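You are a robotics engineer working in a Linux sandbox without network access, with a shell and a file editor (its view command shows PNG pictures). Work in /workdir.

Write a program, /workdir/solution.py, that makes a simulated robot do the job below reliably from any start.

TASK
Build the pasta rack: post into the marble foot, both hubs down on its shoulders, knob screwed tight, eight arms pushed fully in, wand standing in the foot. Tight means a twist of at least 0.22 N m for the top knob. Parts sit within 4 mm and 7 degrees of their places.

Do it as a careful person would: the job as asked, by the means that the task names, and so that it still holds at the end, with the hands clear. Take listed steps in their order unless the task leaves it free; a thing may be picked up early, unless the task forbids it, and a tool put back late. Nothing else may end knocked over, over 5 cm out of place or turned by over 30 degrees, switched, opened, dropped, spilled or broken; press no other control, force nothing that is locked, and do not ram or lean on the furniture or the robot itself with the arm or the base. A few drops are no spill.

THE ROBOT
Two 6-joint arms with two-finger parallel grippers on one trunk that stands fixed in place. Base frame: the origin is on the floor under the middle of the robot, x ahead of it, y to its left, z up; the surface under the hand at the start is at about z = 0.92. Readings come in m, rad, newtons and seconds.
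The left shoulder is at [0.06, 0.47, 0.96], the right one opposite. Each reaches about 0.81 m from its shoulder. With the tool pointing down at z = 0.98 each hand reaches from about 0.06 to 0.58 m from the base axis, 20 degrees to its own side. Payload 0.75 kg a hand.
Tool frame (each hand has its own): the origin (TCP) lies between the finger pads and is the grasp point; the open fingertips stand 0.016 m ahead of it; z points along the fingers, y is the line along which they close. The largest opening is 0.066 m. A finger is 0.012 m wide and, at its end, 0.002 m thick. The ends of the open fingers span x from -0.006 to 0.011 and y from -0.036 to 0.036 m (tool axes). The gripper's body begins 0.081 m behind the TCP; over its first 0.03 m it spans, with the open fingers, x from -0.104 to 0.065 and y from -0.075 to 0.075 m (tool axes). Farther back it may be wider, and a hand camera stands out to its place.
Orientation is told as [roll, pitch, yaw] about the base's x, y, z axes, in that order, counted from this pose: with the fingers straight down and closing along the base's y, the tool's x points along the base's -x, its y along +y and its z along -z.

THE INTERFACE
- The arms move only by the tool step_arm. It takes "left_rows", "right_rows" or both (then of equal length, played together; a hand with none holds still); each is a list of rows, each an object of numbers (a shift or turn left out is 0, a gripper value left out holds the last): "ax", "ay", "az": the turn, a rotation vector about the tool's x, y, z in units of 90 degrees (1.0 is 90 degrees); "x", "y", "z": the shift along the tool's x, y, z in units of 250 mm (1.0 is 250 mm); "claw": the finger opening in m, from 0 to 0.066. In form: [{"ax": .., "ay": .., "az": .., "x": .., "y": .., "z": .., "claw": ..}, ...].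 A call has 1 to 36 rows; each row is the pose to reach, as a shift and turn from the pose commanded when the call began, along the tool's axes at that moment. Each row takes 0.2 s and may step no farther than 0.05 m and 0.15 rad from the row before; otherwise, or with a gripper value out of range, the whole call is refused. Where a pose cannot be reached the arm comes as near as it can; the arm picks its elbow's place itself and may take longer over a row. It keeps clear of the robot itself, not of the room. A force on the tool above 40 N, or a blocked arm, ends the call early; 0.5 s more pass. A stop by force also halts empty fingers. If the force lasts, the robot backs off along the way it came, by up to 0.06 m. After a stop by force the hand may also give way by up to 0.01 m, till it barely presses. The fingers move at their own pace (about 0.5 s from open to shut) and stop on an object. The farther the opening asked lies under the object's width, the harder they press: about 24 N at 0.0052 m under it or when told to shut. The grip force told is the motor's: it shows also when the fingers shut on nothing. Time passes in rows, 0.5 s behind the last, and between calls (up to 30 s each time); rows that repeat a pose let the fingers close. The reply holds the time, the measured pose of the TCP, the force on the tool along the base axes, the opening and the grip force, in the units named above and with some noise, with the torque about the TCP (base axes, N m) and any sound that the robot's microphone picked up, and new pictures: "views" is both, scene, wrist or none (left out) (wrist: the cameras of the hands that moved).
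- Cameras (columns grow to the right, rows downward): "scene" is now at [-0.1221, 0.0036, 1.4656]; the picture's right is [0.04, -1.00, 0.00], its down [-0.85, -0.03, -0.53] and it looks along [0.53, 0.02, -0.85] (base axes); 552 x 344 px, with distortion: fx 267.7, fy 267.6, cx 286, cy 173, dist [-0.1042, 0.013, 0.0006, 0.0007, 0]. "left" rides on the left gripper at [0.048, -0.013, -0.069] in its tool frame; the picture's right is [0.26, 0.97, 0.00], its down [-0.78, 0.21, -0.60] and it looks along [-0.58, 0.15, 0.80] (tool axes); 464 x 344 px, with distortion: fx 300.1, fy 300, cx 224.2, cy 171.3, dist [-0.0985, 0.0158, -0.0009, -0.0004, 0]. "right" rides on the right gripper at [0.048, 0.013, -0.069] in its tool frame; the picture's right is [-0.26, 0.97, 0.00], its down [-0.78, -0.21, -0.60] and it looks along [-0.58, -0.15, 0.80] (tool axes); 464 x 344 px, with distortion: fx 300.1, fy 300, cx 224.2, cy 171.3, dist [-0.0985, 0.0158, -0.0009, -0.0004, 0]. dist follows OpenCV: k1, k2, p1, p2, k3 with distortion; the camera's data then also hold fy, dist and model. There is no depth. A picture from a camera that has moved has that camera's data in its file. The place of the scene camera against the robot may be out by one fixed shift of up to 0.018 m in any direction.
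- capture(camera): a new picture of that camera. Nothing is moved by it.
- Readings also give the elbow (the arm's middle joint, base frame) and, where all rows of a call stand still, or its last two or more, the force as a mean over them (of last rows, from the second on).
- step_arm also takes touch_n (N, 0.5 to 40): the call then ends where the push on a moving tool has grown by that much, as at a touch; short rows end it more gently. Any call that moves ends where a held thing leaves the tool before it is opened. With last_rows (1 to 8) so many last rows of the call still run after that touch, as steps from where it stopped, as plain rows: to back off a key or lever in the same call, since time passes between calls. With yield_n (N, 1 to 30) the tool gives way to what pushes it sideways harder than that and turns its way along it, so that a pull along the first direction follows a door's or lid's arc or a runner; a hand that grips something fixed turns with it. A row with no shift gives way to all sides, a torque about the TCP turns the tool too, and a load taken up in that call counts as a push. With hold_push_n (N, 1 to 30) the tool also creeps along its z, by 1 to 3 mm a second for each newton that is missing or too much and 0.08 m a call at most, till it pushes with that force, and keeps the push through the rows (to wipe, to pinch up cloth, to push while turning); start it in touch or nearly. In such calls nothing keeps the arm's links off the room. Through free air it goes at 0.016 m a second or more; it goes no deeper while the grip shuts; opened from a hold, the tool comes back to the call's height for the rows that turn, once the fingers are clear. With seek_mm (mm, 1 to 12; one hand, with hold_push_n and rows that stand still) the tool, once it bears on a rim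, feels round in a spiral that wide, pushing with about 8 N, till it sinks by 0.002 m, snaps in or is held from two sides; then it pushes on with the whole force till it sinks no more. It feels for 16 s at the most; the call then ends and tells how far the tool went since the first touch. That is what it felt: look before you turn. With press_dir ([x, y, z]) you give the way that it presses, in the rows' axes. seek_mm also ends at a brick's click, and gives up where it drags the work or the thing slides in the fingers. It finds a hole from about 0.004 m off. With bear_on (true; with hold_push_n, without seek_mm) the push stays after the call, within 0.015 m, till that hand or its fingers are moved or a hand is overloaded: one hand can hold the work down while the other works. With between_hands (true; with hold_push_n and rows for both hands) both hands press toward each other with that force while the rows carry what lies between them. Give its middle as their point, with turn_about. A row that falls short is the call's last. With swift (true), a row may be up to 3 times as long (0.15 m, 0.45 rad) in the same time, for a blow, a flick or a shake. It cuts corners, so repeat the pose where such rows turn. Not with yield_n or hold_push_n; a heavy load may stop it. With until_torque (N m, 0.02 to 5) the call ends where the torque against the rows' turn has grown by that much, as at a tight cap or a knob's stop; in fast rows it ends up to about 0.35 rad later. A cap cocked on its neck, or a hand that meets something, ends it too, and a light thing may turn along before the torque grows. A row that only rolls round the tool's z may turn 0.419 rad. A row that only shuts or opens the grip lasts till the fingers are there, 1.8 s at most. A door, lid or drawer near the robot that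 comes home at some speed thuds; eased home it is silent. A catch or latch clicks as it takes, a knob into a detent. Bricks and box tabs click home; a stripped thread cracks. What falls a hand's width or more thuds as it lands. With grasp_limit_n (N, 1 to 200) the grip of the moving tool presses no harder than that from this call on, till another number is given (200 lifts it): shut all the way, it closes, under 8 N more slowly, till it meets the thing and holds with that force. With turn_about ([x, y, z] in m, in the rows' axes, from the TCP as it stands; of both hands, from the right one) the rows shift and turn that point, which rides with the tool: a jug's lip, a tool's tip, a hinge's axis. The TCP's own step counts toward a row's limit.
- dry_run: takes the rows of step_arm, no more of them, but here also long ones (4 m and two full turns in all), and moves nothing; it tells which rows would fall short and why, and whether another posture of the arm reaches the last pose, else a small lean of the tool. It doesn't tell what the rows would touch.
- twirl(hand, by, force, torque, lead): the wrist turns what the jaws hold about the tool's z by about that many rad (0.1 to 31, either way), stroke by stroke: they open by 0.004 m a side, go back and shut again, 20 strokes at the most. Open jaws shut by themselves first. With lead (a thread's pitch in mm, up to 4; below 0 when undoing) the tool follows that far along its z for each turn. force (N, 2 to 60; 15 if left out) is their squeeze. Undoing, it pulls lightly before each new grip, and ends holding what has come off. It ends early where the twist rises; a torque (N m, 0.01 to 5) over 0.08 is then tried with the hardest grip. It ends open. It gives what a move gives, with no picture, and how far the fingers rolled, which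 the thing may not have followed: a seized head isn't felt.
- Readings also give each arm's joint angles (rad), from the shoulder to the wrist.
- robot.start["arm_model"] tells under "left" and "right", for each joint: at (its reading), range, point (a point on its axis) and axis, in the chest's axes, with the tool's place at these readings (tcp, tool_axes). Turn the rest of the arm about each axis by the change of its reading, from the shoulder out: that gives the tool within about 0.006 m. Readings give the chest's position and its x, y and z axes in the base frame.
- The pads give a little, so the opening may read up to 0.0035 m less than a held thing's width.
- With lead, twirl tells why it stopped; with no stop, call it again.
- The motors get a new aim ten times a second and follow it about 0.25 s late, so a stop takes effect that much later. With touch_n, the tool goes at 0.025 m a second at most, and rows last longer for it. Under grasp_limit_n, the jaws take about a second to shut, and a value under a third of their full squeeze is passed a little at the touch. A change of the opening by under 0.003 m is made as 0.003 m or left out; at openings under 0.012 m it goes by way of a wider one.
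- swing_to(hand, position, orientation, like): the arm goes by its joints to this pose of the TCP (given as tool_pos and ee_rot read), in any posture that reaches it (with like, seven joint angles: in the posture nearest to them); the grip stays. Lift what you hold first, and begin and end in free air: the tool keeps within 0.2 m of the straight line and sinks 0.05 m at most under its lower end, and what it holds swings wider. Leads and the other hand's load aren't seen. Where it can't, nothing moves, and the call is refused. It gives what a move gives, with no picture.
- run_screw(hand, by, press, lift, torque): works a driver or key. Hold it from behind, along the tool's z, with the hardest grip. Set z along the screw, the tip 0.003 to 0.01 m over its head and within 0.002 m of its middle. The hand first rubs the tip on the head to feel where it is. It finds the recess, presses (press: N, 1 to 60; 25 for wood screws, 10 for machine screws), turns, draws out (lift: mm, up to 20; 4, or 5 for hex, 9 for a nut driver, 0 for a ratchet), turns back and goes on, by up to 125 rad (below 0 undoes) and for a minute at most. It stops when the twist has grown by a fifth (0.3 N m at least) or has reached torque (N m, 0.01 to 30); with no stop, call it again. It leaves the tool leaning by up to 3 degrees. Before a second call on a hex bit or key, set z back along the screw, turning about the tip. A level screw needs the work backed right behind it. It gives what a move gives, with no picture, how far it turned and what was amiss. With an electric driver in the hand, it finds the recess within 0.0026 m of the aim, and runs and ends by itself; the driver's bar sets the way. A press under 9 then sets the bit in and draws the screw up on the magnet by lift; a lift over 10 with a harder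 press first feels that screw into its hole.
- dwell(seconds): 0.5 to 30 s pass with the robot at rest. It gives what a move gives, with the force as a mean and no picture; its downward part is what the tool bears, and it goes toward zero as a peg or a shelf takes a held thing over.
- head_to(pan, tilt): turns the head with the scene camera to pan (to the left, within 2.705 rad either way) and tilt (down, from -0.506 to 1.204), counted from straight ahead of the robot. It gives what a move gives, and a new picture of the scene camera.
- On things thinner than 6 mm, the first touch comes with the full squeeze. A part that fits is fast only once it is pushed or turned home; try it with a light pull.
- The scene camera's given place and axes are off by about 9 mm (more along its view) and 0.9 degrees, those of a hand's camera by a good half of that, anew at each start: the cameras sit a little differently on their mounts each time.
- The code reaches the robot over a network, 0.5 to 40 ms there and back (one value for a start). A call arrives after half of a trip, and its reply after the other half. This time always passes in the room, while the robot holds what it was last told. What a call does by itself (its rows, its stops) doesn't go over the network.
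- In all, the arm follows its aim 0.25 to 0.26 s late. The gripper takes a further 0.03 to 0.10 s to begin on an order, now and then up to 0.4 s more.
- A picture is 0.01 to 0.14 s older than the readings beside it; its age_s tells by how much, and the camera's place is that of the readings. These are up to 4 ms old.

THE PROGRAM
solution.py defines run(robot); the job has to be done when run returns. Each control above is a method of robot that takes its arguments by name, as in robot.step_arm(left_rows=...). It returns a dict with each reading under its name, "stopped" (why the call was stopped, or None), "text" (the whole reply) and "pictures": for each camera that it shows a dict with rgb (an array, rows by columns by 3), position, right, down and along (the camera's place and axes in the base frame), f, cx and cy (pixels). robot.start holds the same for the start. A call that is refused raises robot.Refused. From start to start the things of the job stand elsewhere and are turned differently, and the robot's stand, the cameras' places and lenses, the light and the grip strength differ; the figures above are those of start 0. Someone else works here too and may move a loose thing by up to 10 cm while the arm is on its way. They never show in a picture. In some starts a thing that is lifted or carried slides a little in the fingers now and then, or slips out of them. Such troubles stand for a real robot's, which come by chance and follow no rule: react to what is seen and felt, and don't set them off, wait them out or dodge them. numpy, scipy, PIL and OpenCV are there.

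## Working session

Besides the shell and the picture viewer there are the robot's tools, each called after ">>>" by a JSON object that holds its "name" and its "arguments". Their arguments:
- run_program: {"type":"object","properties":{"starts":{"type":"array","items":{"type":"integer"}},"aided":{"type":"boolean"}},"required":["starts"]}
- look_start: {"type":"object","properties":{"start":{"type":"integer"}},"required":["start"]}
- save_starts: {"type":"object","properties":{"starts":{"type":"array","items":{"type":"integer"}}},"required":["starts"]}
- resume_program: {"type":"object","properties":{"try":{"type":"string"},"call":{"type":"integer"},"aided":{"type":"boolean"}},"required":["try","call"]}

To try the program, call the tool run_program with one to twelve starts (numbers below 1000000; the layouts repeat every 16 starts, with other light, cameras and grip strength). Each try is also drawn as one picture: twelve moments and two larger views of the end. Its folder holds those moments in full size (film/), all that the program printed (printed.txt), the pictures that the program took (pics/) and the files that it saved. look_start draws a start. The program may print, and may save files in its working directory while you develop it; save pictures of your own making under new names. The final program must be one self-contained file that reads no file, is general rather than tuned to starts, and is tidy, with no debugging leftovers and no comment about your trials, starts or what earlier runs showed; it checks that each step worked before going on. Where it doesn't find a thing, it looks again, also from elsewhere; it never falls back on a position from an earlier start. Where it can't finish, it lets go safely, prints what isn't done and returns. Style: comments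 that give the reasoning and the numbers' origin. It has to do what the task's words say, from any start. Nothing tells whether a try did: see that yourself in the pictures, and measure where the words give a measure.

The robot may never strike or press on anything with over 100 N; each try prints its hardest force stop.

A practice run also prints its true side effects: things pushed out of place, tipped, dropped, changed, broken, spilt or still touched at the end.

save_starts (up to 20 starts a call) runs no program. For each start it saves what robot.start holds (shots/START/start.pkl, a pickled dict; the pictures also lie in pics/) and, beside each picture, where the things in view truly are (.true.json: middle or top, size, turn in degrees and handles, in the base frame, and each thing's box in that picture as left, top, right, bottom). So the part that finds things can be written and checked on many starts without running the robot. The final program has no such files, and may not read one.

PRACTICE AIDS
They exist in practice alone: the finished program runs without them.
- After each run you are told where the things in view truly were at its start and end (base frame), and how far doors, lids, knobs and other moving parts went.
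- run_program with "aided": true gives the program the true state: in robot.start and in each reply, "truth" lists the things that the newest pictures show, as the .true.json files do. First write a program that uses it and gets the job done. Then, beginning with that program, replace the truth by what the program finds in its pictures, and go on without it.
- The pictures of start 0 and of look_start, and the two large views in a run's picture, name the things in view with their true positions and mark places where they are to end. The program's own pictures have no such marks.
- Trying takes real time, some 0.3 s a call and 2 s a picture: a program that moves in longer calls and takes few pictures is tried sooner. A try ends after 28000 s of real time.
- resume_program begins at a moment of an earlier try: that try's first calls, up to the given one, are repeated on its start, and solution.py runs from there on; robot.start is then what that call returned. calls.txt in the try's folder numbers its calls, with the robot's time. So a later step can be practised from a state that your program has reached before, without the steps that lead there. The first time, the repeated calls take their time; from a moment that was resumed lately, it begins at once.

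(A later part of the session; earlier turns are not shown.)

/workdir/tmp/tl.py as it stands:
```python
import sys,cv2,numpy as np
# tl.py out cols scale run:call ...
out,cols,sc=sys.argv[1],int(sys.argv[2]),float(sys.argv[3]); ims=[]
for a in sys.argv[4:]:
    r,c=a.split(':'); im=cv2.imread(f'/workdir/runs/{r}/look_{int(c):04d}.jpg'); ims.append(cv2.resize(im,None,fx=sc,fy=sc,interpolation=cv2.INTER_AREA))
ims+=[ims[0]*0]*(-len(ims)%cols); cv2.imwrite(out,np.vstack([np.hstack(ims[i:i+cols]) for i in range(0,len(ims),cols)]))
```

```bash
cd /workdir; cat src/a_math.py src/b_shapes.py; cat tmp/dev.py tmp/full.py build.py
```

```text
from collections import Counter, namedtuple
from functools import lru_cache

import cv2
import numpy as np
from scipy.linalg import block_diag
from scipy.spatial.transform import Rotation

MM = 0.001
DEG = np.pi / 180
UP = np.array([0.0, 0.0, 1.0])
TABLE = 0.92


# ---------------------------------------------------------------------------------------------
# Poses: 4 x 4 matrices. A "twist" is [shift, rotation vector] in the pose's own axes.
# ---------------------------------------------------------------------------------------------

def turn(axis, angle):
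    """The pose (or a stack of them) that is turned about the x, y or z axis."""
    angle = np.asarray(angle, float)
    i, j = {'x': (1, 2), 'y': (2, 0), 'z': (0, 1)}[axis]
    T = np.tile(np.eye(4), angle.shape + (1, 1))
    T[..., i, i] = T[..., j, j] = np.cos(angle)
    T[..., j, i] = np.sin(angle)
    T[..., i, j] = -T[..., j, i]
    return T


def spins(count):
    return turn('z', np.arange(count) * 2 * np.pi / count)


def pose(position=(0, 0, 0), rotation=None):
    position = np.asarray(position, float)
    T = np.tile(np.eye(4), position.shape[:-1] + (1, 1))
    T[..., :3, 3] = position
    if rotation is not None:
        T[..., :3, :3] = rotation
    return T


def rot_exp(vector):
    return Rotation.from_rotvec(vector).as_matrix()


def rot_log(matrix):
    return Rotation.from_matrix(matrix).as_rotvec()


def inverse(T):
    back = np.swapaxes(T[..., :3, :3], -1, -2)
    return pose(-(back @ T[..., :3, 3:])[..., 0], back)


def carry(T, points):
    return np.asarray(points, float) @ T[:3, :3].T + T[:3, 3]


def shifted(T, shift):
    """T moved by a shift that is given in the outer frame."""
    return pose(T[..., :3, 3] + shift, T[..., :3, :3])


def twisted(T, twist):
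    return T @ pose(twist[..., :3], rot_exp(twist[..., 3:]))


def twist_between(A, B):
    D = inverse(A) @ B
    return np.concatenate([D[..., :3, 3], rot_log(D[..., :3, :3])], -1)


def adjoint(T):
    """Takes a small twist in T's axes to the outer frame, told about that frame's origin."""
    R, A = T[:3, :3], np.zeros((6, 6))
    A[:3, :3] = A[3:, 3:] = R
    A[:3, 3:] = np.cross(T[:3, 3], R.T).T
    return A


def axes_along(z, x):
    """The rotation whose z axis is z and whose x axis comes nearest to x."""
    z = unit(z)
    y = unit(np.cross(z, x))
    return np.stack([np.cross(y, z), y, np.broadcast_to(z, y.shape)], -1)


def spread(shift, angle):
    """Six standard deviations of a twist, from mm and degrees."""
    return np.r_[np.broadcast_to(shift, 3) * MM, np.broadcast_to(angle, 3) * DEG]


def norm(v):
    return np.linalg.norm(v, axis=-1)


def unit(v):
    v = np.asarray(v, float)
    return v / np.maximum(norm(v), 1e-12)[..., None]


def wrap(angle, period=2 * np.pi):
    return (angle + period / 2) % period - period / 2


def heading(v):
    return np.arctan2(v[..., 1], v[..., 0])
# ---------------------------------------------------------------------------------------------
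# Shapes. All sizes are in mm here and were measured in close pictures of the parts.
# ---------------------------------------------------------------------------------------------

class Shape:
    """Edges for the cameras to look for, and boxes for what it hides or may bump into."""

    def __init__(self, girth=1000):
        self.girth = girth * MM          # its smallest width, by which a camera tells its distance
        self.points, self.tangents = np.zeros((0, 3)), np.zeros((0, 3))
        self.boxes, self.halves, self.rounds = np.zeros((0, 4, 4)), np.zeros((0, 3)), np.zeros(0, bool)
        self.profile = self.sides = None

    def edge(self, points, tangents):
        self.points = np.vstack([self.points, points * MM])
        self.tangents = np.vstack([self.tangents, np.broadcast_to(unit(tangents), points.shape)])

    def line(self, a, b, count):
        a, b = np.array(a, float), np.array(b, float)
        self.edge(a + (0.05 + 0.9 * (np.arange(count)[:, None] + 0.5) / count) * (b - a), b - a)

    def square(self, width, z, count, yaw=0.0):
        corners = carry(turn('z', yaw), [(x * width / 2, y * width / 2, z) for x, y in CORNERS])
        for i in range(4):
            self.line(corners[i - 1], corners[i], count)

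    def ring(self, T, radius, count):
        around = turn('z', np.arange(count) * 2 * np.pi / count)
        self.edge(carry(T, radius * around[:, :3, 0]), around[:, :3, 1] @ T[:3, :3].T)

    def box(self, low, high, yaw=0.0, round_=False):
        low, high = np.array(low) * MM, np.array(high) * MM
        self.boxes = np.concatenate([self.boxes, [turn('z', yaw) @ pose((low + high) / 2)]])
        self.halves, self.rounds = np.vstack([self.halves, (high - low) / 2]), np.r_[self.rounds, round_]
        return self

    def drum(self, radius, z0, z1):
        return self.box((-radius, -radius, z0), (radius, radius, z1), round_=True)

    def block(self, width, z0, z1, across, along, rims, yaw=0.0):
        for z in rims:
            self.square(width, z, across, yaw)
        for x, y in CORNERS:
            ends = [(x * width / 2, y * width / 2, z) for z in (z0, z1)]
            self.line(*carry(turn('z', yaw), ends), along)
        self.box((-width / 2, -width / 2, z0), (width / 2, width / 2, z1), yaw)

    def lathe(self, profile, spacing, around):
        """A turned shape from (radius, z) corners, of which only the outline is looked for."""
        self.profile, sides = np.array(profile) * MM, []
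        for (r0, z0), (r1, z1) in zip(profile, profile[1:]):
            count = int((z1 - z0) / spacing + 0.4)
            for t in (np.arange(count) + 0.5) / max(count, 1):
                sides.append(((r0 + t * (r1 - r0)) * MM, (z0 + t * (z1 - z0)) * MM, (r1 - r0) / (z1 - z0)))
        self.sides = np.array(sides)
        for radius, z in profile:
            self.ring(pose(z * UP), radius, around)
        return self

    def corners(self, T):
        """Sixteen points round each of its boxes and drums, at the pose T."""
        square = np.repeat(CORNERS, 2, 0)
        rims = np.where(self.rounds[:, None, None], spins(8)[:, :2, 0], square)
        points = np.concatenate([np.insert(rims, 2, z, -1) for z in (-1, 1)], 1) * self.halves[:, None]
        boxes = T @ self.boxes
        return points @ np.swapaxes(boxes[:, :3, :3], 1, 2) + boxes[:, None, :3, 3]

    def outline(self, eye):
        """Points on the edges and their directions, for an eye at this place."""
        if self.profile is None:
            return self.points, self.tangents
        points, tangents = [self.points], [self.tangents]
        r, z, slope = self.sides.T
        graze = (r + slope * (eye[2] - z)) / max(norm(eye[:2]), 1e-6)
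        for way in (1, -1):
            a = heading(eye) + way * np.arccos(np.clip(graze, -1, 1))
            points.append(np.c_[r * np.cos(a), r * np.sin(a), z][abs(graze) < 0.97])
            tangents.append(unit(np.c_[slope * np.cos(a), slope * np.sin(a), np.ones_like(a)])[abs(graze) < 0.97])
        points, tangents = np.vstack(points), np.vstack(tangents)
        # A point is on the outline if the line of sight through it misses the body.
        along = self.profile[:, 0].max() * np.sinh(np.linspace(-3, 3, 25)) / 4
        sight = points[:, None] + along[:, None] * unit(points - eye)[:, None]
        radii, heights = self.profile.T
        depth = np.minimum(np.interp(sight[..., 2], heights, radii) - norm(sight[..., :2]),
                           np.minimum(sight[..., 2] - heights[0], heights[-1] - sight[..., 2]))
        keep = depth.max(1) < 0.1 * MM
        return points[keep], tangents[keep]


CORNERS = ((1, 1), (-1, 1), (-1, -1), (1, -1))
FOOT_TOP, TENON, SHOULDERS, POST_TOP, STUD_TIP = 35, 28, (220, 285), 314, 328
WAND_HOLE = (52, -52)
HUB, HUB_TOP, ROD, WAND, KNOB_TOP = 64, 30, 140, 165, 38
THREAD = 6      # the knob slides down the stud till it is this far over the hub; then the thread begins


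def foot_shape():
    shape = Shape(150)
    shape.block(150, 0, FOOT_TOP, 14, 3, (0, FOOT_TOP))
    shape.square(19, FOOT_TOP, 4)
    shape.ring(pose(WAND_HOLE + (FOOT_TOP,)), 5.4, 10)
    return shape


def post_shape():
    """From the tenon's end up. The last square step is turned by 45 degrees."""
    shape = Shape(26)
    shape.block(17.7, 0, TENON, 3, 4, (0,))
    shape.block(26, TENON, SHOULDERS[0], 3, 16, (TENON, SHOULDERS[0]))
    shape.block(19.6, *SHOULDERS, 3, 8, SHOULDERS[1:])
    shape.block(12.8, SHOULDERS[1], POST_TOP, 2, 4, (POST_TOP,), 45 * DEG)
    return shape.drum(3, POST_TOP, STUD_TIP)


def hub_shape(hole):
    """About its middle, for it is the same either way up."""
    shape = Shape(45)
    shape.block(HUB, -HUB_TOP / 2, HUB_TOP / 2, 8, 4, (-HUB_TOP / 2, HUB_TOP / 2))
    for way in (1, -1):
        shape.square(hole, way * HUB_TOP / 2, 4)
    for k in range(4):
        shape.ring(turn('z', k * np.pi / 2) @ pose((HUB / 2, 0, 0)) @ turn('y', np.pi / 2), 5.7, 10)
    return shape


def rod_shape():
    shape = Shape(11).drum(5.5, -ROD / 2, ROD / 2)
    return shape.lathe([(4.05, -ROD / 2), (5.5, 2 - ROD / 2), (5.5, ROD / 2 - 2), (4.05, ROD / 2)], 9, 12)


def wand_shape():
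    """About its middle, the head at +z."""
    shape = Shape(10).drum(5, -WAND / 2, 55).drum(7, 55, WAND / 2)
    return shape.lathe([(3.3, -WAND / 2), (5.05, -80.5), (5.05, 52.3), (7.1, 56.8), (7.1, 78.6), (4.4, WAND / 2)], 9, 12)


def knob_shape():
    shape = Shape(30).drum(12, 0, 6).drum(9, 6, 18).drum(17, 18, KNOB_TOP)
    return shape.lathe([(11.9, 0), (11.9, 2.7), (9, 8.3), (9.1, 15), (15.8, 21.1), (17, 31.9), (12, 38.4)], 3, 24)


def rest_shape():
    """The rods lie along its x axis, across two rails."""
    shape = Shape().box((-50, -155, 0), (50, 155, 4))
    for way in (1, -1):
        shape.box((way * 35 - 4, -155, 4), (way * 35 + 4, 155, 21))
    return shape


@lru_cache(64)
def fingers_shape(width):
    """Both fingers at this opening (m), in tool axes. The lines are their outlines in their own
    camera, and the hulls what they cover there."""
    shape = Shape()
    shape.hulls = []
    for way in (1, -1):
        def place(*points):
            return (np.array(points) + (0, width / MM / 2, 0)) * (1, way, 1)
        shape.line(*place((8.74, 2.10, 15), (15.91, 17.03, -20)), 14)
        shape.line(*place((9, -0.09, 15.34), (0.5, -0.09, 15.34)), 5)
        shape.line(*place((-1.09, -0.18, 15), (-19.11, 4.85, -35)), 14)
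        for x0, x1, thick, z0, z1 in ((-6, 11, 5, 8, 16), (-8, 13, 10, -4, 8), (-14, 17, 17, -20, -4),
                                      (-21, 25, 28, -45, -20), (-21, 32, 36, -81, -45)):
            shape.box(*np.sort(place((x0, 0, z0), (x1, thick, z1)), 0))
        shape.hulls += [MM * place((10.5, -1, 16), (10.5, 2, 16), (-1, -1, 16), (-1, 2, 16),
                                   (25, -1, -45), (25, 21, -45), (-21, -1, -55), (-10, 21, -55)),
                        MM * place(*[(x, y, z) for x, z in ((25, -43), (32, -52), (25, -70), (0, -70)) for y in (-1, 34)])]
    return shape


# The arm's links, each in its own frame. The gripper's body is as the task tells it.
UPPER_ARM = Shape().box((-40, -50, 0), (75, 50, 345))
FOREARM = Shape().box((-40, -50, -35), (40, 50, 325))
GRIPPER = Shape().box((-40, -75, -115), (40, 75, -81)).box((-104, -35, -140), (0, 35, -81))
GRIPPER.box((0, -35, -125), (65, 35, -69)).box((-45, -50, -225), (45, 50, -115))
DEBUG=None
import pickle, json, time, os, sys
np.set_printoptions(suppress=True, linewidth=190, precision=2)
CAL0 = {'left': ([0.5,-0.26,-0.02,-1.85,-3.1,-5.98], [-10.6,-2.65,0.1,0.53,0.31,0], [-1.9,0.4,-4.1,0.25,-0.7,-0.27]),
        'right': ([-1.57,0.02,0.21,4.73,-0.16,3.17], [0.6,-3.0,-1.1,0.32,-0.09,0], [0.8,0.5,0.4,0,0,0.09])}
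U6 = np.array([MM]*3+[DEG]*3)
def known_cal(arm):
    o,b,m = CAL0[arm.name]; B = arm.belief
    B.fade(arm.offsets,0,np.eye(6)*(0.1*DEG)**2); B.fade(arm.base,0,np.diag(spread(0.5,0.05)**2)); B.fade(arm.mount,0,np.diag(spread(0.3,0.05)**2))
    B.mean[arm.offsets]=np.array(o)*DEG; B.mean[arm.base]=np.array(b)*U6; B.mean[arm.mount]=np.array(m)*U6
def true_pose(t):
    c=np.array(t['centre']); y=t['yaw']*DEG; n=t['name']
    if n=='rack post': return pose([c[0],c[1],0.933])@turn('z',y)@turn('y',np.pi/2)@pose((0,0,-0.164))
    if n=='rack arm': return pose([c[0],c[1],0.9405])@turn('z',y)@turn('y',np.pi/2)
    if n=='red wand': return pose([c[0],c[1],0.9405])@turn('z',y+np.pi/2)@turn('y',np.pi/2)
    if n=='notched rest': return pose([c[0],c[1],0.92])@turn('z',y+np.pi/2)
    if 'hub' in n: return pose([c[0],c[1],0.935])@turn('z',y)
    return pose([c[0],c[1],0.92])@turn('z',y)
class Spy:
    """Counts calls and logs replies."""
    def __init__(s,robot,n=0): s.r=robot; s.start=robot.start; s.Refused=robot.Refused; s.n=n; s.pics=0; s.truth=[]; s.clock=robot.start['clock']
    def __getattr__(s,k):
        if k in('r','log','n'): raise AttributeError(k)
        f=getattr(s.r,k)
        def g(**kw):
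            r=f(**kw); s.n+=1; s.pics+=k=='capture'; s.clock=r.get('clock',s.clock)
            if r.get('truth'):
                s.truth=r['truth']['things'] if isinstance(r['truth'],dict) else r['truth']
                if k in('capture','head_to'):
                    with open('truth.jsonl','a') as f_: f_.write(json.dumps([s.n,[[t.get(k_) for k_ in('name','centre','yaw','tilt')] for t in s.truth]])+'\n')
            if r.get('stopped') or 'ound' in r['text'] and 'round' not in r['text']: log(s,'REPLY '+r['text'][:300].replace('\n',' | '))
            return r
        return g
def draw(E,view,things,sc=2,crop=None):
    im=cv2.resize(view.raw[...,::-1],None,fx=sc,fy=sc,interpolation=cv2.INTER_CUBIC)
    view.pose, view.solids = E.viewpoint(view.eye)[0], E.solids(view.eye)
    for th in things:
        if not th.known: continue
        _,uv,n,_=view.marks(th.shape,inverse(view.pose)@th.pose(),view.screens(th),th is not getattr(view.eye,'fingers',None))
        if not len(uv): continue
        off,g=view.edges(uv,n,2)
        for p,a,o,s in zip(uv,n,off,g):
            t=np.array([-a[1],a[0]]); A,B=[np.round((((p+e*t*1.0)+.5)*sc-.5)*16).astype(int) for e in(-1,1)]
            cv2.line(im,tuple(map(int,A)),tuple(map(int,B)),(0,255,0) if abs(o)<.7 and s>4 else (255,0,255),1,cv2.LINE_AA,4)
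    return im
def tile(ims,out,cols):
    h=max(i.shape[0] for i in ims); w=max(i.shape[1] for i in ims); ims=[np.pad(i,((0,h-i.shape[0]),(0,w-i.shape[1]),(0,0))) for i in ims]
    ims+=[ims[0]*0]*(-len(ims)%cols); cv2.imwrite(out,np.vstack([np.hstack(ims[i:i+cols]) for i in range(0,len(ims),cols)]))
def shapes():
    return {'marble foot':foot_shape(),'rack post':post_shape(),'pale hub':hub_shape(21),'dark hub':hub_shape(14.2),'rack arm':rod_shape(),'red wand':wand_shape(),'top knob':knob_shape(),'notched rest':rest_shape()}
def truth_things(start=0):
    return json.load(open(f'/workdir/shots/{start}/pics/000_scene.true.json'))['things']
TRUE={'foot':'marble foot','post':'rack post','knob':'top knob','wand':'red wand','pale hub':'pale hub','dark hub':'dark hub','rest':'notched rest'}
def true_of(part,things):
    c=[true_pose(t) for t in things if t['name']==TRUE.get(part.name,'rack arm')]
    if not c: return None
    return min(c,key=lambda T:norm(carry(T,part.middle)-part.centre())) if part.known else c[0]
def world(H, things, knocks=1):
    K=H.kit
    for p in K.parts:
        if p.parent is None: p.lay(true_of(p,things),knocks)
    return K
def save_state(J,tag):
    H=J.hands; objs=H.arms+H.things; ix=lambda p: None if p is None else objs.index(p); seats=[None]+list(H.kit.seats.values())+H.kit.holes
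    st=dict(mean=H.belief.mean,cov=H.belief.cov,n=H.robot.n,things=[(t.name,ix(t.parent),t.anchor,t.play,[s is t.seat for s in seats].index(True),t.home) for t in H.things],head=(H.eyes.head.anchor,H.eyes.head.play),
      arms=[{k:getattr(a,k) for k in('aim','claw','opening','held_width')} for a in H.arms],edges=[H.motion.edges[a] for a in H.arms],ways=[H.motion.ways[a] for a in H.arms],lenses=H.eyes.lenses,
      headroom=H.headroom,cal=[a in J.calibrated for a in H.arms],rng=H.random.bit_generator.state,q=[a.q for a in H.arms],width=[a.width for a in H.arms])
    pickle.dump(st,open(f'state_{tag}.pkl','wb'))
def load_state(J,path,offline=False):
    H=J.hands; st=pickle.load(open(path,'rb')); objs=H.arms+H.things; seats=[None]+list(H.kit.seats.values())+H.kit.holes
    H.belief.mean,H.belief.cov=st['mean'],st['cov']; H.robot.n=st['n']; H.eyes.lenses=st['lenses']; H.headroom=st['headroom']; H.random.bit_generator.state=st['rng']
    for t,(n,p,a,pl,s,h) in zip(H.things,st['things']):
        assert t.name==n; t.parent,t.anchor,t.play,t.seat,t.home=(None if p is None else objs[p]),a,pl,seats[s],h
    H.eyes.head.anchor,H.eyes.head.play=st['head']; J.calibrated={a for a,c in zip(H.arms,st['cal']) if c}
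    for a,d,e,w in zip(H.arms,st['arms'],st['edges'],st['ways']): a.__dict__.update(d); H.motion.edges[a]=e; H.motion.ways[a]=w
    if offline:
        for a,q,w in zip(H.arms,st['q'],st['width']): a.q,a.width=q,w; a.fingers.shape=fingers_shape(w)
def record_looks(H,sc=2):
    """Draws every look with the fitted edges."""
    E=H.eyes
    def look(eye,wanted=(),*a,**k):
        r=Eyes.look(E,eye,wanted,*a,**k); im=draw(E,E.view,list(H.things)+([eye.fingers] if eye is not E.head else []),sc)
        cv2.putText(im,f"{H.robot.n} {eye.name} {[t.name for t in r]}/{len(wanted)}",(4,18),0,.6,(0,255,255),2); cv2.imwrite(f'look_{H.robot.n:04d}.jpg',im,[1,80]); return r
    E.look=look
def mmdeg(t): return np.round(t/U6,1)
def short(x):
    if isinstance(x,(Thing,Arm)): return x.name
    if isinstance(x,Choice): return f'<{x.arm.name} w{x.grips.width*1e3:.0f} g{x.grip} s{x.score:.1f}>' if x.grips else '<>'
    if isinstance(x,Seat): return f'@{x.parent.name}:{heading((x.parent.pose()@x.local)[:3,2])/DEG:.0f}' if x.parent.known else '@?'
    if isinstance(x,(list,set,tuple)): return '['+' '.join(map(short,x))+']' if len(x)<9 else '[..]'
    if isinstance(x,(float,np.floating)): return f'{x*1e3:.1f}m' if abs(x)<0.13 else f'{x:.2f}'
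    if isinstance(x,np.ndarray): return str(np.round(x,2)) if x.size<7 else '..'
    if isinstance(x,View): return 'view:'+x.eye.name
    return str(x) if isinstance(x,(int,bool,str,np.bool_,type(None))) else ''
LOG=[]; DEPTH=[0]; T0=time.time()
def log(R,s):
    line=f"{R.n:4d} {R.clock:5.0f}s {time.process_time():4.0f}c "+'  '*DEPTH[0]+s
    with open('trace.txt','a') as f: f.write(line+'\n')
def trace(R,cls,name,note=None,enter=True):
    f=getattr(cls,name) if cls else globals()[name]
    def g(*a,**k):
        args=' '.join(filter(None,map(short,a[1:])))
        if enter: log(R,f'{name} {args}')
        DEPTH[0]+=1
        try: r=f(*a,**k)
        except Stuck as e:
            DEPTH[0]-=1; log(R,f'{name} !! {e}'); raise
        DEPTH[0]-=1
        if note or not enter: log(R,f'{name}{"" if enter else " "+args} -> {short(r)} {note(*a) if note else ""}')
        return r
    setattr(cls,name,g) if cls else globals().__setitem__(name,g)
def instrument(R,J,pictures=True):
    H=J.hands
    if pictures: record_looks(H,1.5)
    of=Job.fit
    def fit(s,part,seat):
        save_state(s,f'{R.n:04d}'); return of(s,part,seat)
    Job.fit=fit
    err=lambda F,*a: f'err {mmdeg(F.error())} F{np.round(F.arm.force)}'
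    for n in('fit','calibrate','tighten','push_again','inspect','finish'): trace(R,Job,n)
    trace(R,Job,'check',lambda s,p,*a: f'{mmdeg(twist_between(p.seat.local,p.local()))}',False)
    for n in('take','hand_over'): trace(R,Hands,n)
    trace(R,Hands,'grasp',lambda s,a,p,c: f'w{a.width*1e3:.1f} f{a.grip:.0f}',False)
    trace(R,Hands,'fetch',None,False); trace(R,Hands,'watch',lambda s,a,t,o,p,*x: f'{s.eyes.doubt(s.eyes.doubt_between(t,o,p))*1e3:.2f}',False)
    trace(R,None,'find',lambda e,v,p,*a: np.round(p.centre(),3) if p.known else '',False)
    trace(R,Eyes,'look',lambda *a: LASTFIT.pop() if LASTFIT else '',False)
    for n in('stage','enter','push_home','withdraw'): trace(R,Fitting,n,err)
    for n in('creep','line_up','height_in_picture'): trace(R,Fitting,n,err,False)
    trace(R,Screwing,'stroke',lambda s,*a: f'{np.round(s.twists,2)} n{len(s.angles)} {s.arm.name}',False)
    om,ol=Eyes.match,Eyes.look; fits=[]
    def match(s,view,thing,knocks=0,guessed=None):
        r=om(s,view,thing,knocks,guessed)
        if r[0]: fits.append((thing,f'{thing.name}{"*"+str(knocks) if knocks else ""}:{r[0].quality:.2f}/{r[0].count}/{r[0].surprise:.0f}'))
        return r
    def look(s,eye,wanted=(),*a,**k):
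        fits.clear(); r=ol(s,eye,wanted,*a,**k); log(R,'     '+' '.join(x for t,x in fits if t in wanted or t.name=='fingers')+''.join(vs_truth(R,t) for t in wanted)); return r
    Eyes.match,Eyes.look=match,look
LASTFIT=[]
def vs_truth(R,part):
    c=[np.array(t['centre']) for t in R.truth if 'centre' in t and t.get('name')==TRUE.get(part.name,'rack arm')]
    if not c or not part.known: return ''
    at=carry(part.pose(),part.middle+(0.0175*UP if part.name=='foot' else 0)); d=min((at-x for x in c),key=norm)
    return f' | {part.name} off {np.round(d/MM).astype(int)}'
def dev_run(robot,state=None,main=None):
    R=Spy(robot); J=Job(R)
    if state: load_state(J,state)
    instrument(R,J)
    try:
        if main: main(R,J)
        else: J.build(); J.finish()
    except Exception as e:
        import traceback; log(R,'CRASH '+traceback.format_exc()); print('CRASH',repr(e)[:150])
    finally:
        print(f'calls {R.n} pictures {R.pics} sim {R.clock:.0f}s cpu {time.process_time():.0f}s wall {time.time()-T0:.0f}s')
def run(robot):
    dev_run(robot)
"""python3 build.py [dev_main]  -> solution.py (dev: imports the library, runs tmp/<dev_main>.py)"""
import sys,glob
src='\n\n'.join(open(f).read().rstrip('\n')+'\n' for f in sorted(glob.glob('/workdir/src/*.py')))
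open('/workdir/tmp/lib.py','w').write(src)
if len(sys.argv)>1:
    if sys.argv[1]=='final': open('/workdir/solution.py','w').write(src)
    else: open('/workdir/solution.py','w').write(src+'\n\n'+open('/workdir/tmp/dev.py').read()+'\n\n'+open(f'/workdir/tmp/{sys.argv[1]}.py').read())
```

```bash
cd /workdir; grep -n "Lost\|!!" runs/022_start9/trace.txt | head -30; grep -n "!!" runs/022_start12/trace.txt | head -20; grep -n "!!" runs/022_start2/trace.txt | head -20
```

```text
203: 278   495s   48c     take !! the knob is not where it was
204: 278   495s   48c   fetch !! the knob is not where it was
205: 278   495s   48c fit !! the knob is not where it was
211: 286   520s   51c     take !! the knob is not where it was
212: 286   520s   51c   fetch !! the knob is not where it was
213: 286   520s   51c fit !! the knob is not where it was
458: 825  1470s  100c   enter !! the pale hub is not where it was
461: 826  1472s  100c fit !! the pale hub is not where it was
479: 841  1508s  108c   stage !! the pale hub is not where it was
480: 841  1508s  108c fit !! the pale hub is not where it was
498: 856  1542s  115c   stage !! the pale hub is not where it was
499: 856  1542s  115c fit !! the pale hub is not where it was
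517: 871  1574s  122c   stage !! the pale hub is not where it was
518: 871  1574s  122c fit !! the pale hub is not where it was
537: 886  1615s  131c   stage !! the pale hub is not where it was
538: 886  1615s  131c fit !! the pale hub is not where it was
556: 901  1650s  138c   stage !! the pale hub is not where it was
557: 901  1650s  138c fit !! the pale hub is not where it was
575: 915  1675s  144c   stage !! the pale hub is not where it was
576: 915  1675s  144c fit !! the pale hub is not where it was
594: 929  1699s  150c   stage !! the pale hub is not where it was
595: 929  1699s  150c fit !! the pale hub is not where it was
134: 191   346s   32c     take !! the dark hub is not where it was
135: 191   346s   32c   fetch !! the dark hub is not where it was
136: 191   346s   32c fit !! the dark hub is not where it was
311: 697  1245s   64c   enter !! the dark hub is not where it was
314: 698  1246s   64c fit !! the dark hub is not where it was
342: 725  1295s   70c   enter !! the dark hub is not where it was
345: 726  1297s   70c fit !! the dark hub is not where it was
373: 753  1358s   77c   enter !! the dark hub is not where it was
376: 754  1360s   77c fit !! the dark hub is not where it was
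404: 776  1397s   83c   enter !! the dark hub is not where it was
407: 777  1398s   83c fit !! the dark hub is not where it was
435: 800  1437s   90c   enter !! the dark hub is not where it was
438: 801  1438s   90c fit !! the dark hub is not where it was
456: 815  1474s   95c   stage !! the dark hub is not where it was
457: 815  1474s   95c fit !! the dark hub is not where it was
475: 829  1502s   99c   stage !! the dark hub is not where it was
476: 829  1502s   99c fit !! the dark hub is not where it was
494: 843  1532s  104c   stage !! the dark hub is not where it was
495: 843  1532s  104c fit !! the dark hub is not where it was
260: 577  1029s   56c     check !! the knob stands 5 mm proud
261: 577  1029s   56c   tighten !! the knob stands 5 mm proud
262: 577  1029s   56c fit !! the knob stands 5 mm proud
267: 579  1033s   56c   tighten !! the knob is not where it was
268: 579  1033s   56c fit !! the knob is not where it was
539: 979  1708s  105c   check !! the rod 6 stands 3 mm proud
540: 979  1708s  105c fit !! the rod 6 stands 3 mm proud
693:1160  2055s  132c   enter !! the foot is not where it was
696:1161  2056s  132c fit !! the foot is not where it was
705:1171  2091s  136c   stage !! the wand is not where it was
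706:1171  2091s  136c fit !! the wand is not where it was
712:1173  2093s  136c   stage !! the wand is not where it was
713:1173  2093s  136c fit !! the wand is not where it was
719:1175  2095s  137c   stage !! the wand is not where it was
720:1175  2095s  137c fit !! the wand is not where it was
726:1180  2118s  139c   stage !! the wand is not where it was
727:1180  2118s  139c fit !! the wand is not where it was
735:1184  2127s  140c   stage !! the wand is not where it was
736:1184  2127s  140c fit !! the wand is not where it was
742:1186  2129s  141c   stage !! the wand is not where it was
```

```bash
cd /workdir; sed -n 428,480p runs/022_start9/trace.txt | cut -c1-210; echo; sed -n 286,312p runs/022_start12/trace.txt | cut -c1-210
```

```text
 791  1384s   91c            fingers:0.95/66/0 rod 2:0.80/35/1 pale hub:0.81/34/2 | rod 2 off [10  2  0] | pale hub off [10  2  1]
 791  1384s   91c     watch right rod 2 pale hub [0.5  0.03 1.16] 0.7m -> [rod 2 pale hub] 1.20
 791  1384s   91c   check rod 2 right -> None [ 3.4  0.5  0.5 -0.2  3.2  0. ]
 791  1384s   91c fit rod 3 @pale hub:111
 791  1384s   91c     take rod 3 <right w10 g38 s2.5>
 796  1397s   91c       look right [rod 3] [0 3 9] -> [rod 3] 
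 796  1397s   91c            fingers:0.95/66/0 rod 3:0.99/27/0 | rod 3 off [9 2 0]
 800  1402s   91c       grasp right rod 3 <right w10 g38 s2.5> -> None w7.3 f33
 801  1404s   91c   fetch rod 3 @pale hub:111 -> <right w7 g0 s2.2> 
 801  1404s   91c   stage 
 808  1429s   93c       look left [rod 3 pale hub] [0 3] -> [rod 3 pale hub] 
 808  1429s   93c            fingers:0.92/66/0 rod 3:0.87/33/2 pale hub:0.71/73/6 | rod 3 off [9 3 1] | pale hub off [9 2 1]
 808  1429s   93c     watch left rod 3 pale hub [0.4  0.05 1.16] 1.5m -> [rod 3 pale hub] 1.26
 808  1429s   93c   stage -> None err [ 3.2 12.7 39.6  6.6  0.4  0.6] F[-1. -4. -0.]
 808  1429s   93c   enter 19.3m
 813  1435s   93c     creep 24.3m 10.0m -> True err [-0.6 -0.5 24.8  0.   0.5 -0.2] F[ 3. 13.  0.]
 815  1444s   94c       look left [rod 3 pale hub] [0 3] -> [rod 3 pale hub] 
 815  1444s   94c            fingers:0.82/66/3 rod 3:0.71/39/1 pale hub:0.57/58/4 pale hub*3:0.63/57/5 | rod 3 off [8 2 1] | pale hub off [8 2 1]
 817  1450s   95c       look left [rod 3 pale hub] [0 3] -> [pale hub] 
 817  1450s   95c            fingers:0.80/66/0 rod 3:0.62/27/0 rod 3*3:0.62/27/0 pale hub:0.76/65/1 | rod 3 off [8 2 1] | pale hub off [8 2 1]
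 819  1453s   97c       look left [rod 3 pale hub] [0 3] -> [rod 3 pale hub] 
 819  1453s   97c            fingers:0.83/66/1 rod 3:0.59/39/2 rod 3*3:0.64/41/5 pale hub:0.74/61/2 | rod 3 off [6 3 2] | pale hub off [8 2 1]
 819  1453s   97c     watch left rod 3 pale hub [0.41 0.03 1.16] 0.7m -> [rod 3 pale hub] 1.56
 821  1460s   98c       look left [rod 3 pale hub] [0 9] -> [rod 3 pale hub] 
 821  1460s   98c            fingers:0.83/66/1 rod 3:0.45/33/3 rod 3*9:0.87/35/3 pale hub:0.69/72/1 | rod 3 off [8 3 2] | pale hub off [8 2 1]
 823  1466s   99c       look left [rod 3 pale hub] [0 9] -> [rod 3 pale hub] 
 823  1466s   99c            fingers:0.83/66/1 rod 3:0.53/33/3 rod 3*9:0.72/35/4 pale hub:0.74/70/4 | rod 3 off [ 6 -2  2] | pale hub off [8 1 1]
 825  1470s  100c       look left [rod 3 pale hub] [0 9] -> [rod 3 pale hub] 
 825  1470s  100c            fingers:0.74/66/0 rod 3:0.52/27/2 rod 3*9:0.65/27/1 pale hub:0.76/45/0 | rod 3 off [ 6 -2  3] | pale hub off [8 1 1]
 825  1470s  100c     watch left rod 3 pale hub [0.41 0.03 1.16] 0.7m -> [rod 3 pale hub] 3.53
 825  1470s  100c   enter !! the pale hub is not where it was
 825  1470s  100c   withdraw 
 826  1472s  100c   withdraw -> None err [-4.2  1.3 37.8  0.3 -0.5 -0.3] F[ -3. -10.  -0.]
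 826  1472s  100c fit !! the pale hub is not where it was
 826  1472s  100c fit rod 3 @pale hub:112
 826  1472s  100c   fetch rod 3 @pale hub:112 -> <right w7 g0 s2.6> 
 826  1472s  100c   stage 
 831  1487s  102c       look left [rod 3 pale hub] [0 3] -> [rod 3 pale hub] 
 831  1487s  102c            fingers:0.89/66/0 rod 3:0.74/38/2 pale hub:0.71/61/1 | rod 3 off [8 0 3] | pale hub off [7 1 1]
 833  1494s  103c       look left [rod 3 pale hub] [0 3] -> [pale hub] 
 833  1494s  103c            fingers:0.89/66/1 rod 3:0.39/41/6 rod 3*3:0.83/39/31 pale hub:0.65/74/2 | rod 3 off [ 9 -1  3] | pale hub off [8 1 1]
 835  1497s  104c       look left [rod 3 pale hub] [0 3] -> [pale hub] 
 835  1497s  104c            fingers:0.87/66/5 rod 3:0.37/37/1 rod 3*3:0.59/39/21 pale hub:0.73/48/2 | rod 3 off [ 9 -1  3] | pale hub off [8 1 1]
 835  1497s  104c     watch left rod 3 pale hub [0.4  0.05 1.16] 1.5m -> [rod 3 pale hub] 2.63
 837  1501s  105c       look left [rod 3 pale hub] [0 9] -> [pale hub] 
 837  1501s  105c            fingers:0.80/66/4 rod 3:0.43/28/1 rod 3*9:0.45/40/4 pale hub:0.71/52/1 | rod 3 off [9 0 3] | pale hub off [8 1 1]
 839  1504s  107c       look left [rod 3 pale hub] [0 9] -> [rod 3 pale hub] 
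 839  1504s  107c            fingers:0.79/66/1 rod 3:0.42/37/5 rod 3*9:0.62/39/4 pale hub:0.81/55/3 | rod 3 off [ 15 -17   2] | pale hub off [8 1 1]
 841  1508s  108c       look left [rod 3 pale hub] [0 9] -> [pale hub] 
 841  1508s  108c            fingers:0.83/66/1 rod 3:0.35/25/3 rod 3*9:0.58/23/0 pale hub:0.76/55/1 | rod 3 off [ 15 -17   2] | pale hub off [8 1 1]
 841  1508s  108c     watch left rod 3 pale hub [0.4  0.05 1.16] 1.5m -> [rod 3 pale hub] 3.09
 841  1508s  108c   stage !! the pale hub is not where it was
 841  1508s  108c fit !! the pale hub is not where it was

 655  1176s   59c            fingers:0.80/66/2 rod 1:0.94/18/4 | rod 1 off [-2  2  0]
 664  1186s   59c       grasp left rod 1 <left w10 g18 s2.5> -> None w9.4 f27
 666  1189s   59c   fetch rod 1 @dark hub:35 -> <left w9 g0 s2.6> 
 666  1189s   59c   stage 
 671  1204s   60c       look right [rod 1 dark hub] [0 3] -> [rod 1 dark hub] 
 671  1204s   60c            fingers:0.97/65/0 rod 1:0.79/38/4 dark hub:0.87/70/6 | rod 1 off [2 3 0] | dark hub off [-3  1  0]
 671  1204s   60c     watch right rod 1 dark hub [0.5  0.01 1.23] 1.5m -> [rod 1 dark hub] 1.45
 671  1204s   60c   stage -> None err [-0.2 -3.8 41.6 -1.   1.7 -0.1] F[-6.  4. -3.]
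 671  1204s   60c   enter 19.3m
 677  1211s   60c     creep 24.3m 10.0m -> True err [ 3.1 -0.8 24.  -0.  -0.1  0. ] F[-8.  8. -7.]
 685  1219s   60c     line_up 23.3m -> None err [ 1.9 -0.6 23.3  0.2  0.2  0.4] F[-14.  10. -10.]
 687  1223s   60c       look right [rod 1 dark hub] [0 3] -> [rod 1 dark hub] 
 687  1223s   60c            fingers:0.94/65/0 rod 1:0.75/23/2 dark hub:0.66/44/7 | rod 1 off [1 4 1] | dark hub off [-1  1  0]
 689  1226s   61c       look right [rod 1 dark hub] [0 3] -> [rod 1 dark hub] 
 689  1226s   61c            fingers:0.89/65/0 rod 1:0.66/23/1 dark hub:0.68/54/1 | rod 1 off [2 4 0] | dark hub off [-1  1  0]
 691  1230s   62c       look right [rod 1 dark hub] [0 3] -> [rod 1 dark hub] 
 691  1230s   62c            fingers:0.91/65/0 rod 1:0.55/19/1 rod 1*3:0.96/21/1 dark hub:0.85/50/5 | rod 1 off [3 4 1] | dark hub off [-2  1  1]
 691  1230s   62c     watch right rod 1 dark hub [ 0.49 -0.    1.23] 0.7m -> [rod 1 dark hub] 1.54
 693  1233s   62c       look right [rod 1 dark hub] [0 9] -> [rod 1 dark hub] 
 693  1233s   62c            fingers:0.91/65/1 rod 1:0.90/32/3 dark hub:0.87/43/6 | rod 1 off [3 4 0] | dark hub off [-2  1  0]
 695  1240s   63c       look right [rod 1 dark hub] [0 9] -> [rod 1 dark hub] 
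 695  1240s   63c            fingers:0.95/65/0 rod 1:0.56/15/5 rod 1*9:0.76/17/0 dark hub:0.74/44/2 | rod 1 off [3 4 1] | dark hub off [-2  1  0]
 697  1245s   64c       look right [rod 1 dark hub] [0 9] -> [rod 1 dark hub] 
 697  1245s   64c            fingers:0.89/65/0 rod 1:0.79/34/9 dark hub:0.80/44/11 | rod 1 off [7 5 1] | dark hub off [-2  1  0]
 697  1245s   64c     watch right rod 1 dark hub [ 0.49 -0.    1.23] 0.7m -> [rod 1 dark hub] 1.49
 697  1245s   64c   enter !! the dark hub is not where it was
 697  1245s   64c   withdraw 
```

```bash
cd /workdir; python3 tmp/tl.py tmp/a.png 3 0.9 022_start9:808 022_start9:817 022_start9:821 022_start9:833 022_start12:687 022_start12:691 022_start12:693 022_start12:695 022_start12:697
```

```text
(no output)
```

View /workdir/tmp/a.png

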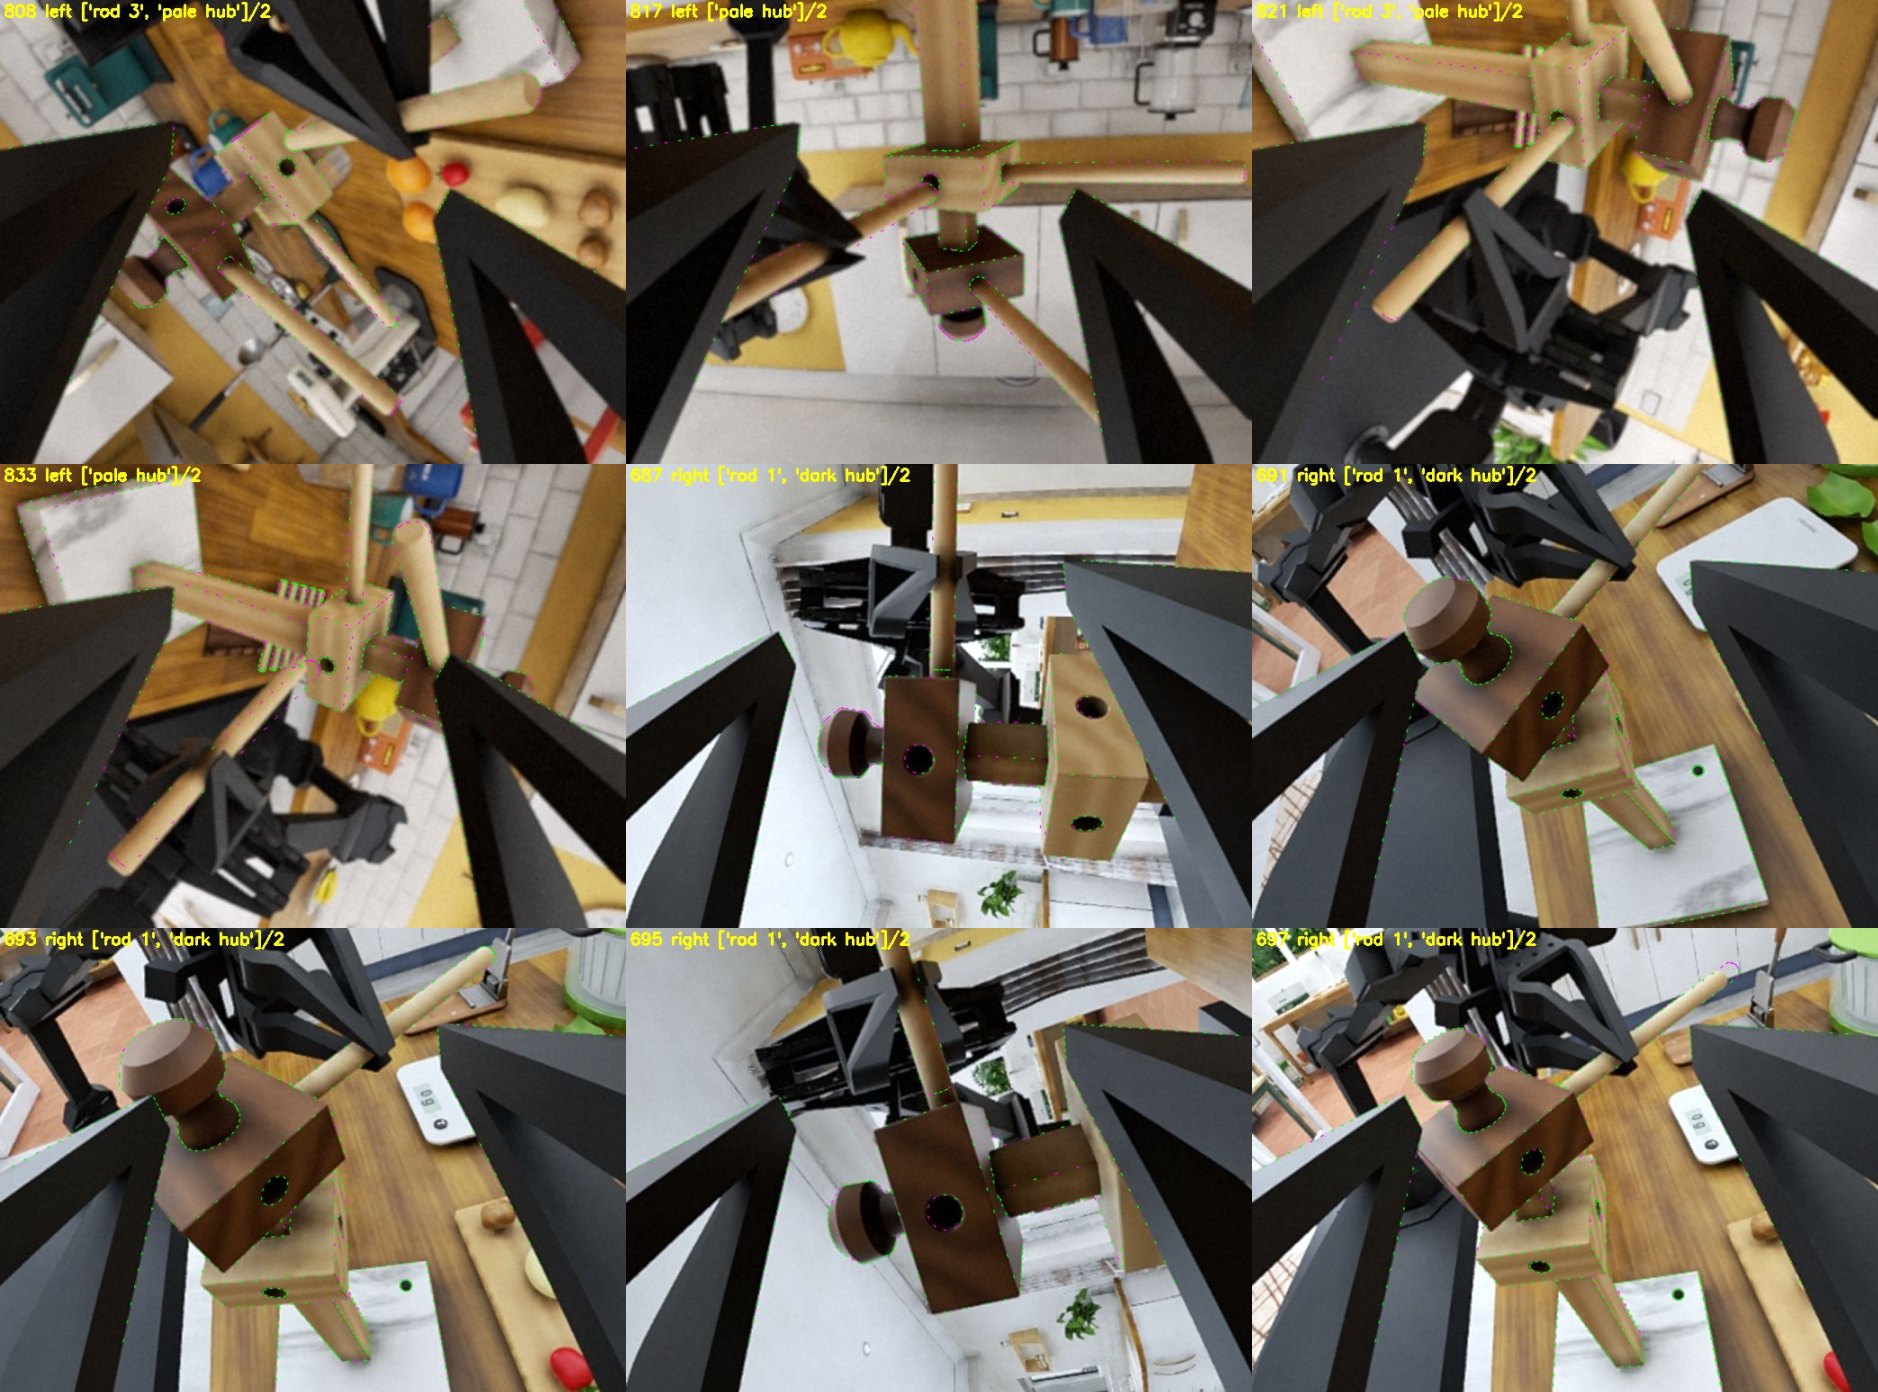

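```bash
cd /workdir; cat tmp/off.py | head -40; ls runs/022_start9/pics | sed -n '1,6p'; ls runs/022_start9/*.pkl | xargs -n1 basename | tr '\n' ' '; cat runs/022_start9/pics/$(ls runs/022_start9/pics | grep json | sed -n 20p)
```

```text
"""Offline replay helpers."""
import sys; sys.path.insert(0,'/workdir/tmp')
exec(open('/workdir/tmp/lib.py').read()); exec(open('/workdir/tmp/dev.py').read())
class Replay:
    def __init__(s,start): s.start=start; s.next=None
    def capture(s,camera): return s.next
def scenes():
    for s in range(17,25):
        st,views=pickle.load(open(f'/workdir/runs/019_start{s}/survey.pkl','rb'))
        yield s,st,views,views[0][1]['truth']
    for s in range(16):
        st=pickle.load(open(f'/workdir/shots/{s}/start.pkl','rb'))
        yield s,st,[('scene',st)],truth_things(s)
000_left.json
000_left.png
000_right.json
000_right.png
000_scene.json
000_scene.png
state_0035.pkl state_0076.pkl state_0177.pkl state_0258.pkl state_0281.pkl state_0292.pkl state_0618.pkl state_0728.pkl state_0791.pkl state_0826.pkl state_0841.pkl state_0856.pkl state_0871.pkl state_0886.pkl state_0901.pkl state_0915.pkl {"position": [0.3173, -0.1317, 1.0593], "right": [-0.6845, 0.6888, 0.239], "down": [0.3395, 0.0109, 0.9405], "along": [0.6452, 0.7249, -0.2412], "f": 300.1, "cx": 224.2, "cy": 171.3, "fy": 300.0, "dist": [-0.0985, 0.0158, -0.0009, -0.0004, 0], "model": "radial", "age_s": 0.107}
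```

```bash
cd /workdir; ls runs/022_start9/pics | grep png | tr '\n' ' ' | cut -c1-900; echo; head -c 600 runs/022_start9/calls.txt; echo; sed -n 1,12p runs/022_start9/printed.txt
```

```text
000_left.png 000_right.png 000_scene.png 005_scene.png 009_scene.png 012_left.png 015_left.png 017_left.png 021_left.png 024_left.png 030_right.png 033_right.png 038_right.png 043_right.png 045_right.png 052_scene.png 054_left.png 062_scene.png 064_right.png 070_right.png 072_right.png 084_right.png 090_right.png 096_right.png 098_right.png 101_scene.png 103_left.png 105_left.png 111_left.png 113_right.png 123_scene.png 125_left.png 127_left.png 134_left.png 136_left.png 148_left.png 152_left.png 166_left.png 168_left.png 179_left.png 186_left.png 193_left.png 203_left.png 208_left.png 211_scene.png 213_left.png 215_left.png 229_left.png 231_right.png 245_scene.png 247_left.png 249_left.png 251_left.png 256_left.png 269_left.png 271_left.png 283_left.png 289_left.png 294_left.png 296_scene.png 298_left.png 313_scene.png 315_left.png 318_scene.png 321_scene.png 323_left.png 329_left.png 3

1 0.8 s swing_to
2 2.0 s step_arm
3 2.7 s swing_to
4 3.8 s step_arm
5 4.9 s head_to
6 6.9 s step_arm
7 10.0 s step_arm
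8 10.0 s capture
9 24.3 s step_arm
10 24.3 s capture
11 31.5 s step_arm
12 31.6 s capture
13 35.3 s step_arm
14 35.3 s capture
15 43.4 s step_arm
16 47.6 s step_arm
17 47.6 s capture
18 53.2 s step_arm
19 53.2 s capture
20 61.2 s step_arm
21 63.5 s step_arm
22 67.6 s step_arm
23 67.7 s capture
24 75.3 s step_arm
25 75.3 s capture
26 83.4 s step_arm
27 88.5 s step_arm
28 88.6 s capture
29 96.8 s step_arm
30 104.2 s step_arm
31 104.2 s capture
32 109.7 s step_arm
33 109.7 s capt
Setback: the knob is not where it was.
Setback: the knob is not where it was.
The knob held against 0.42 N m.
Setback: the pale hub is not where it was.
Setback: the pale hub is not where it was.
Setback: the pale hub is not where it was.
Setback: the pale hub is not where it was.
Setback: the pale hub is not where it was.
Setback: the pale hub is not where it was.
Setback: the pale hub is not where it was.
Setback: the pale hub is not where it was.
Not done: the rod 3.
```

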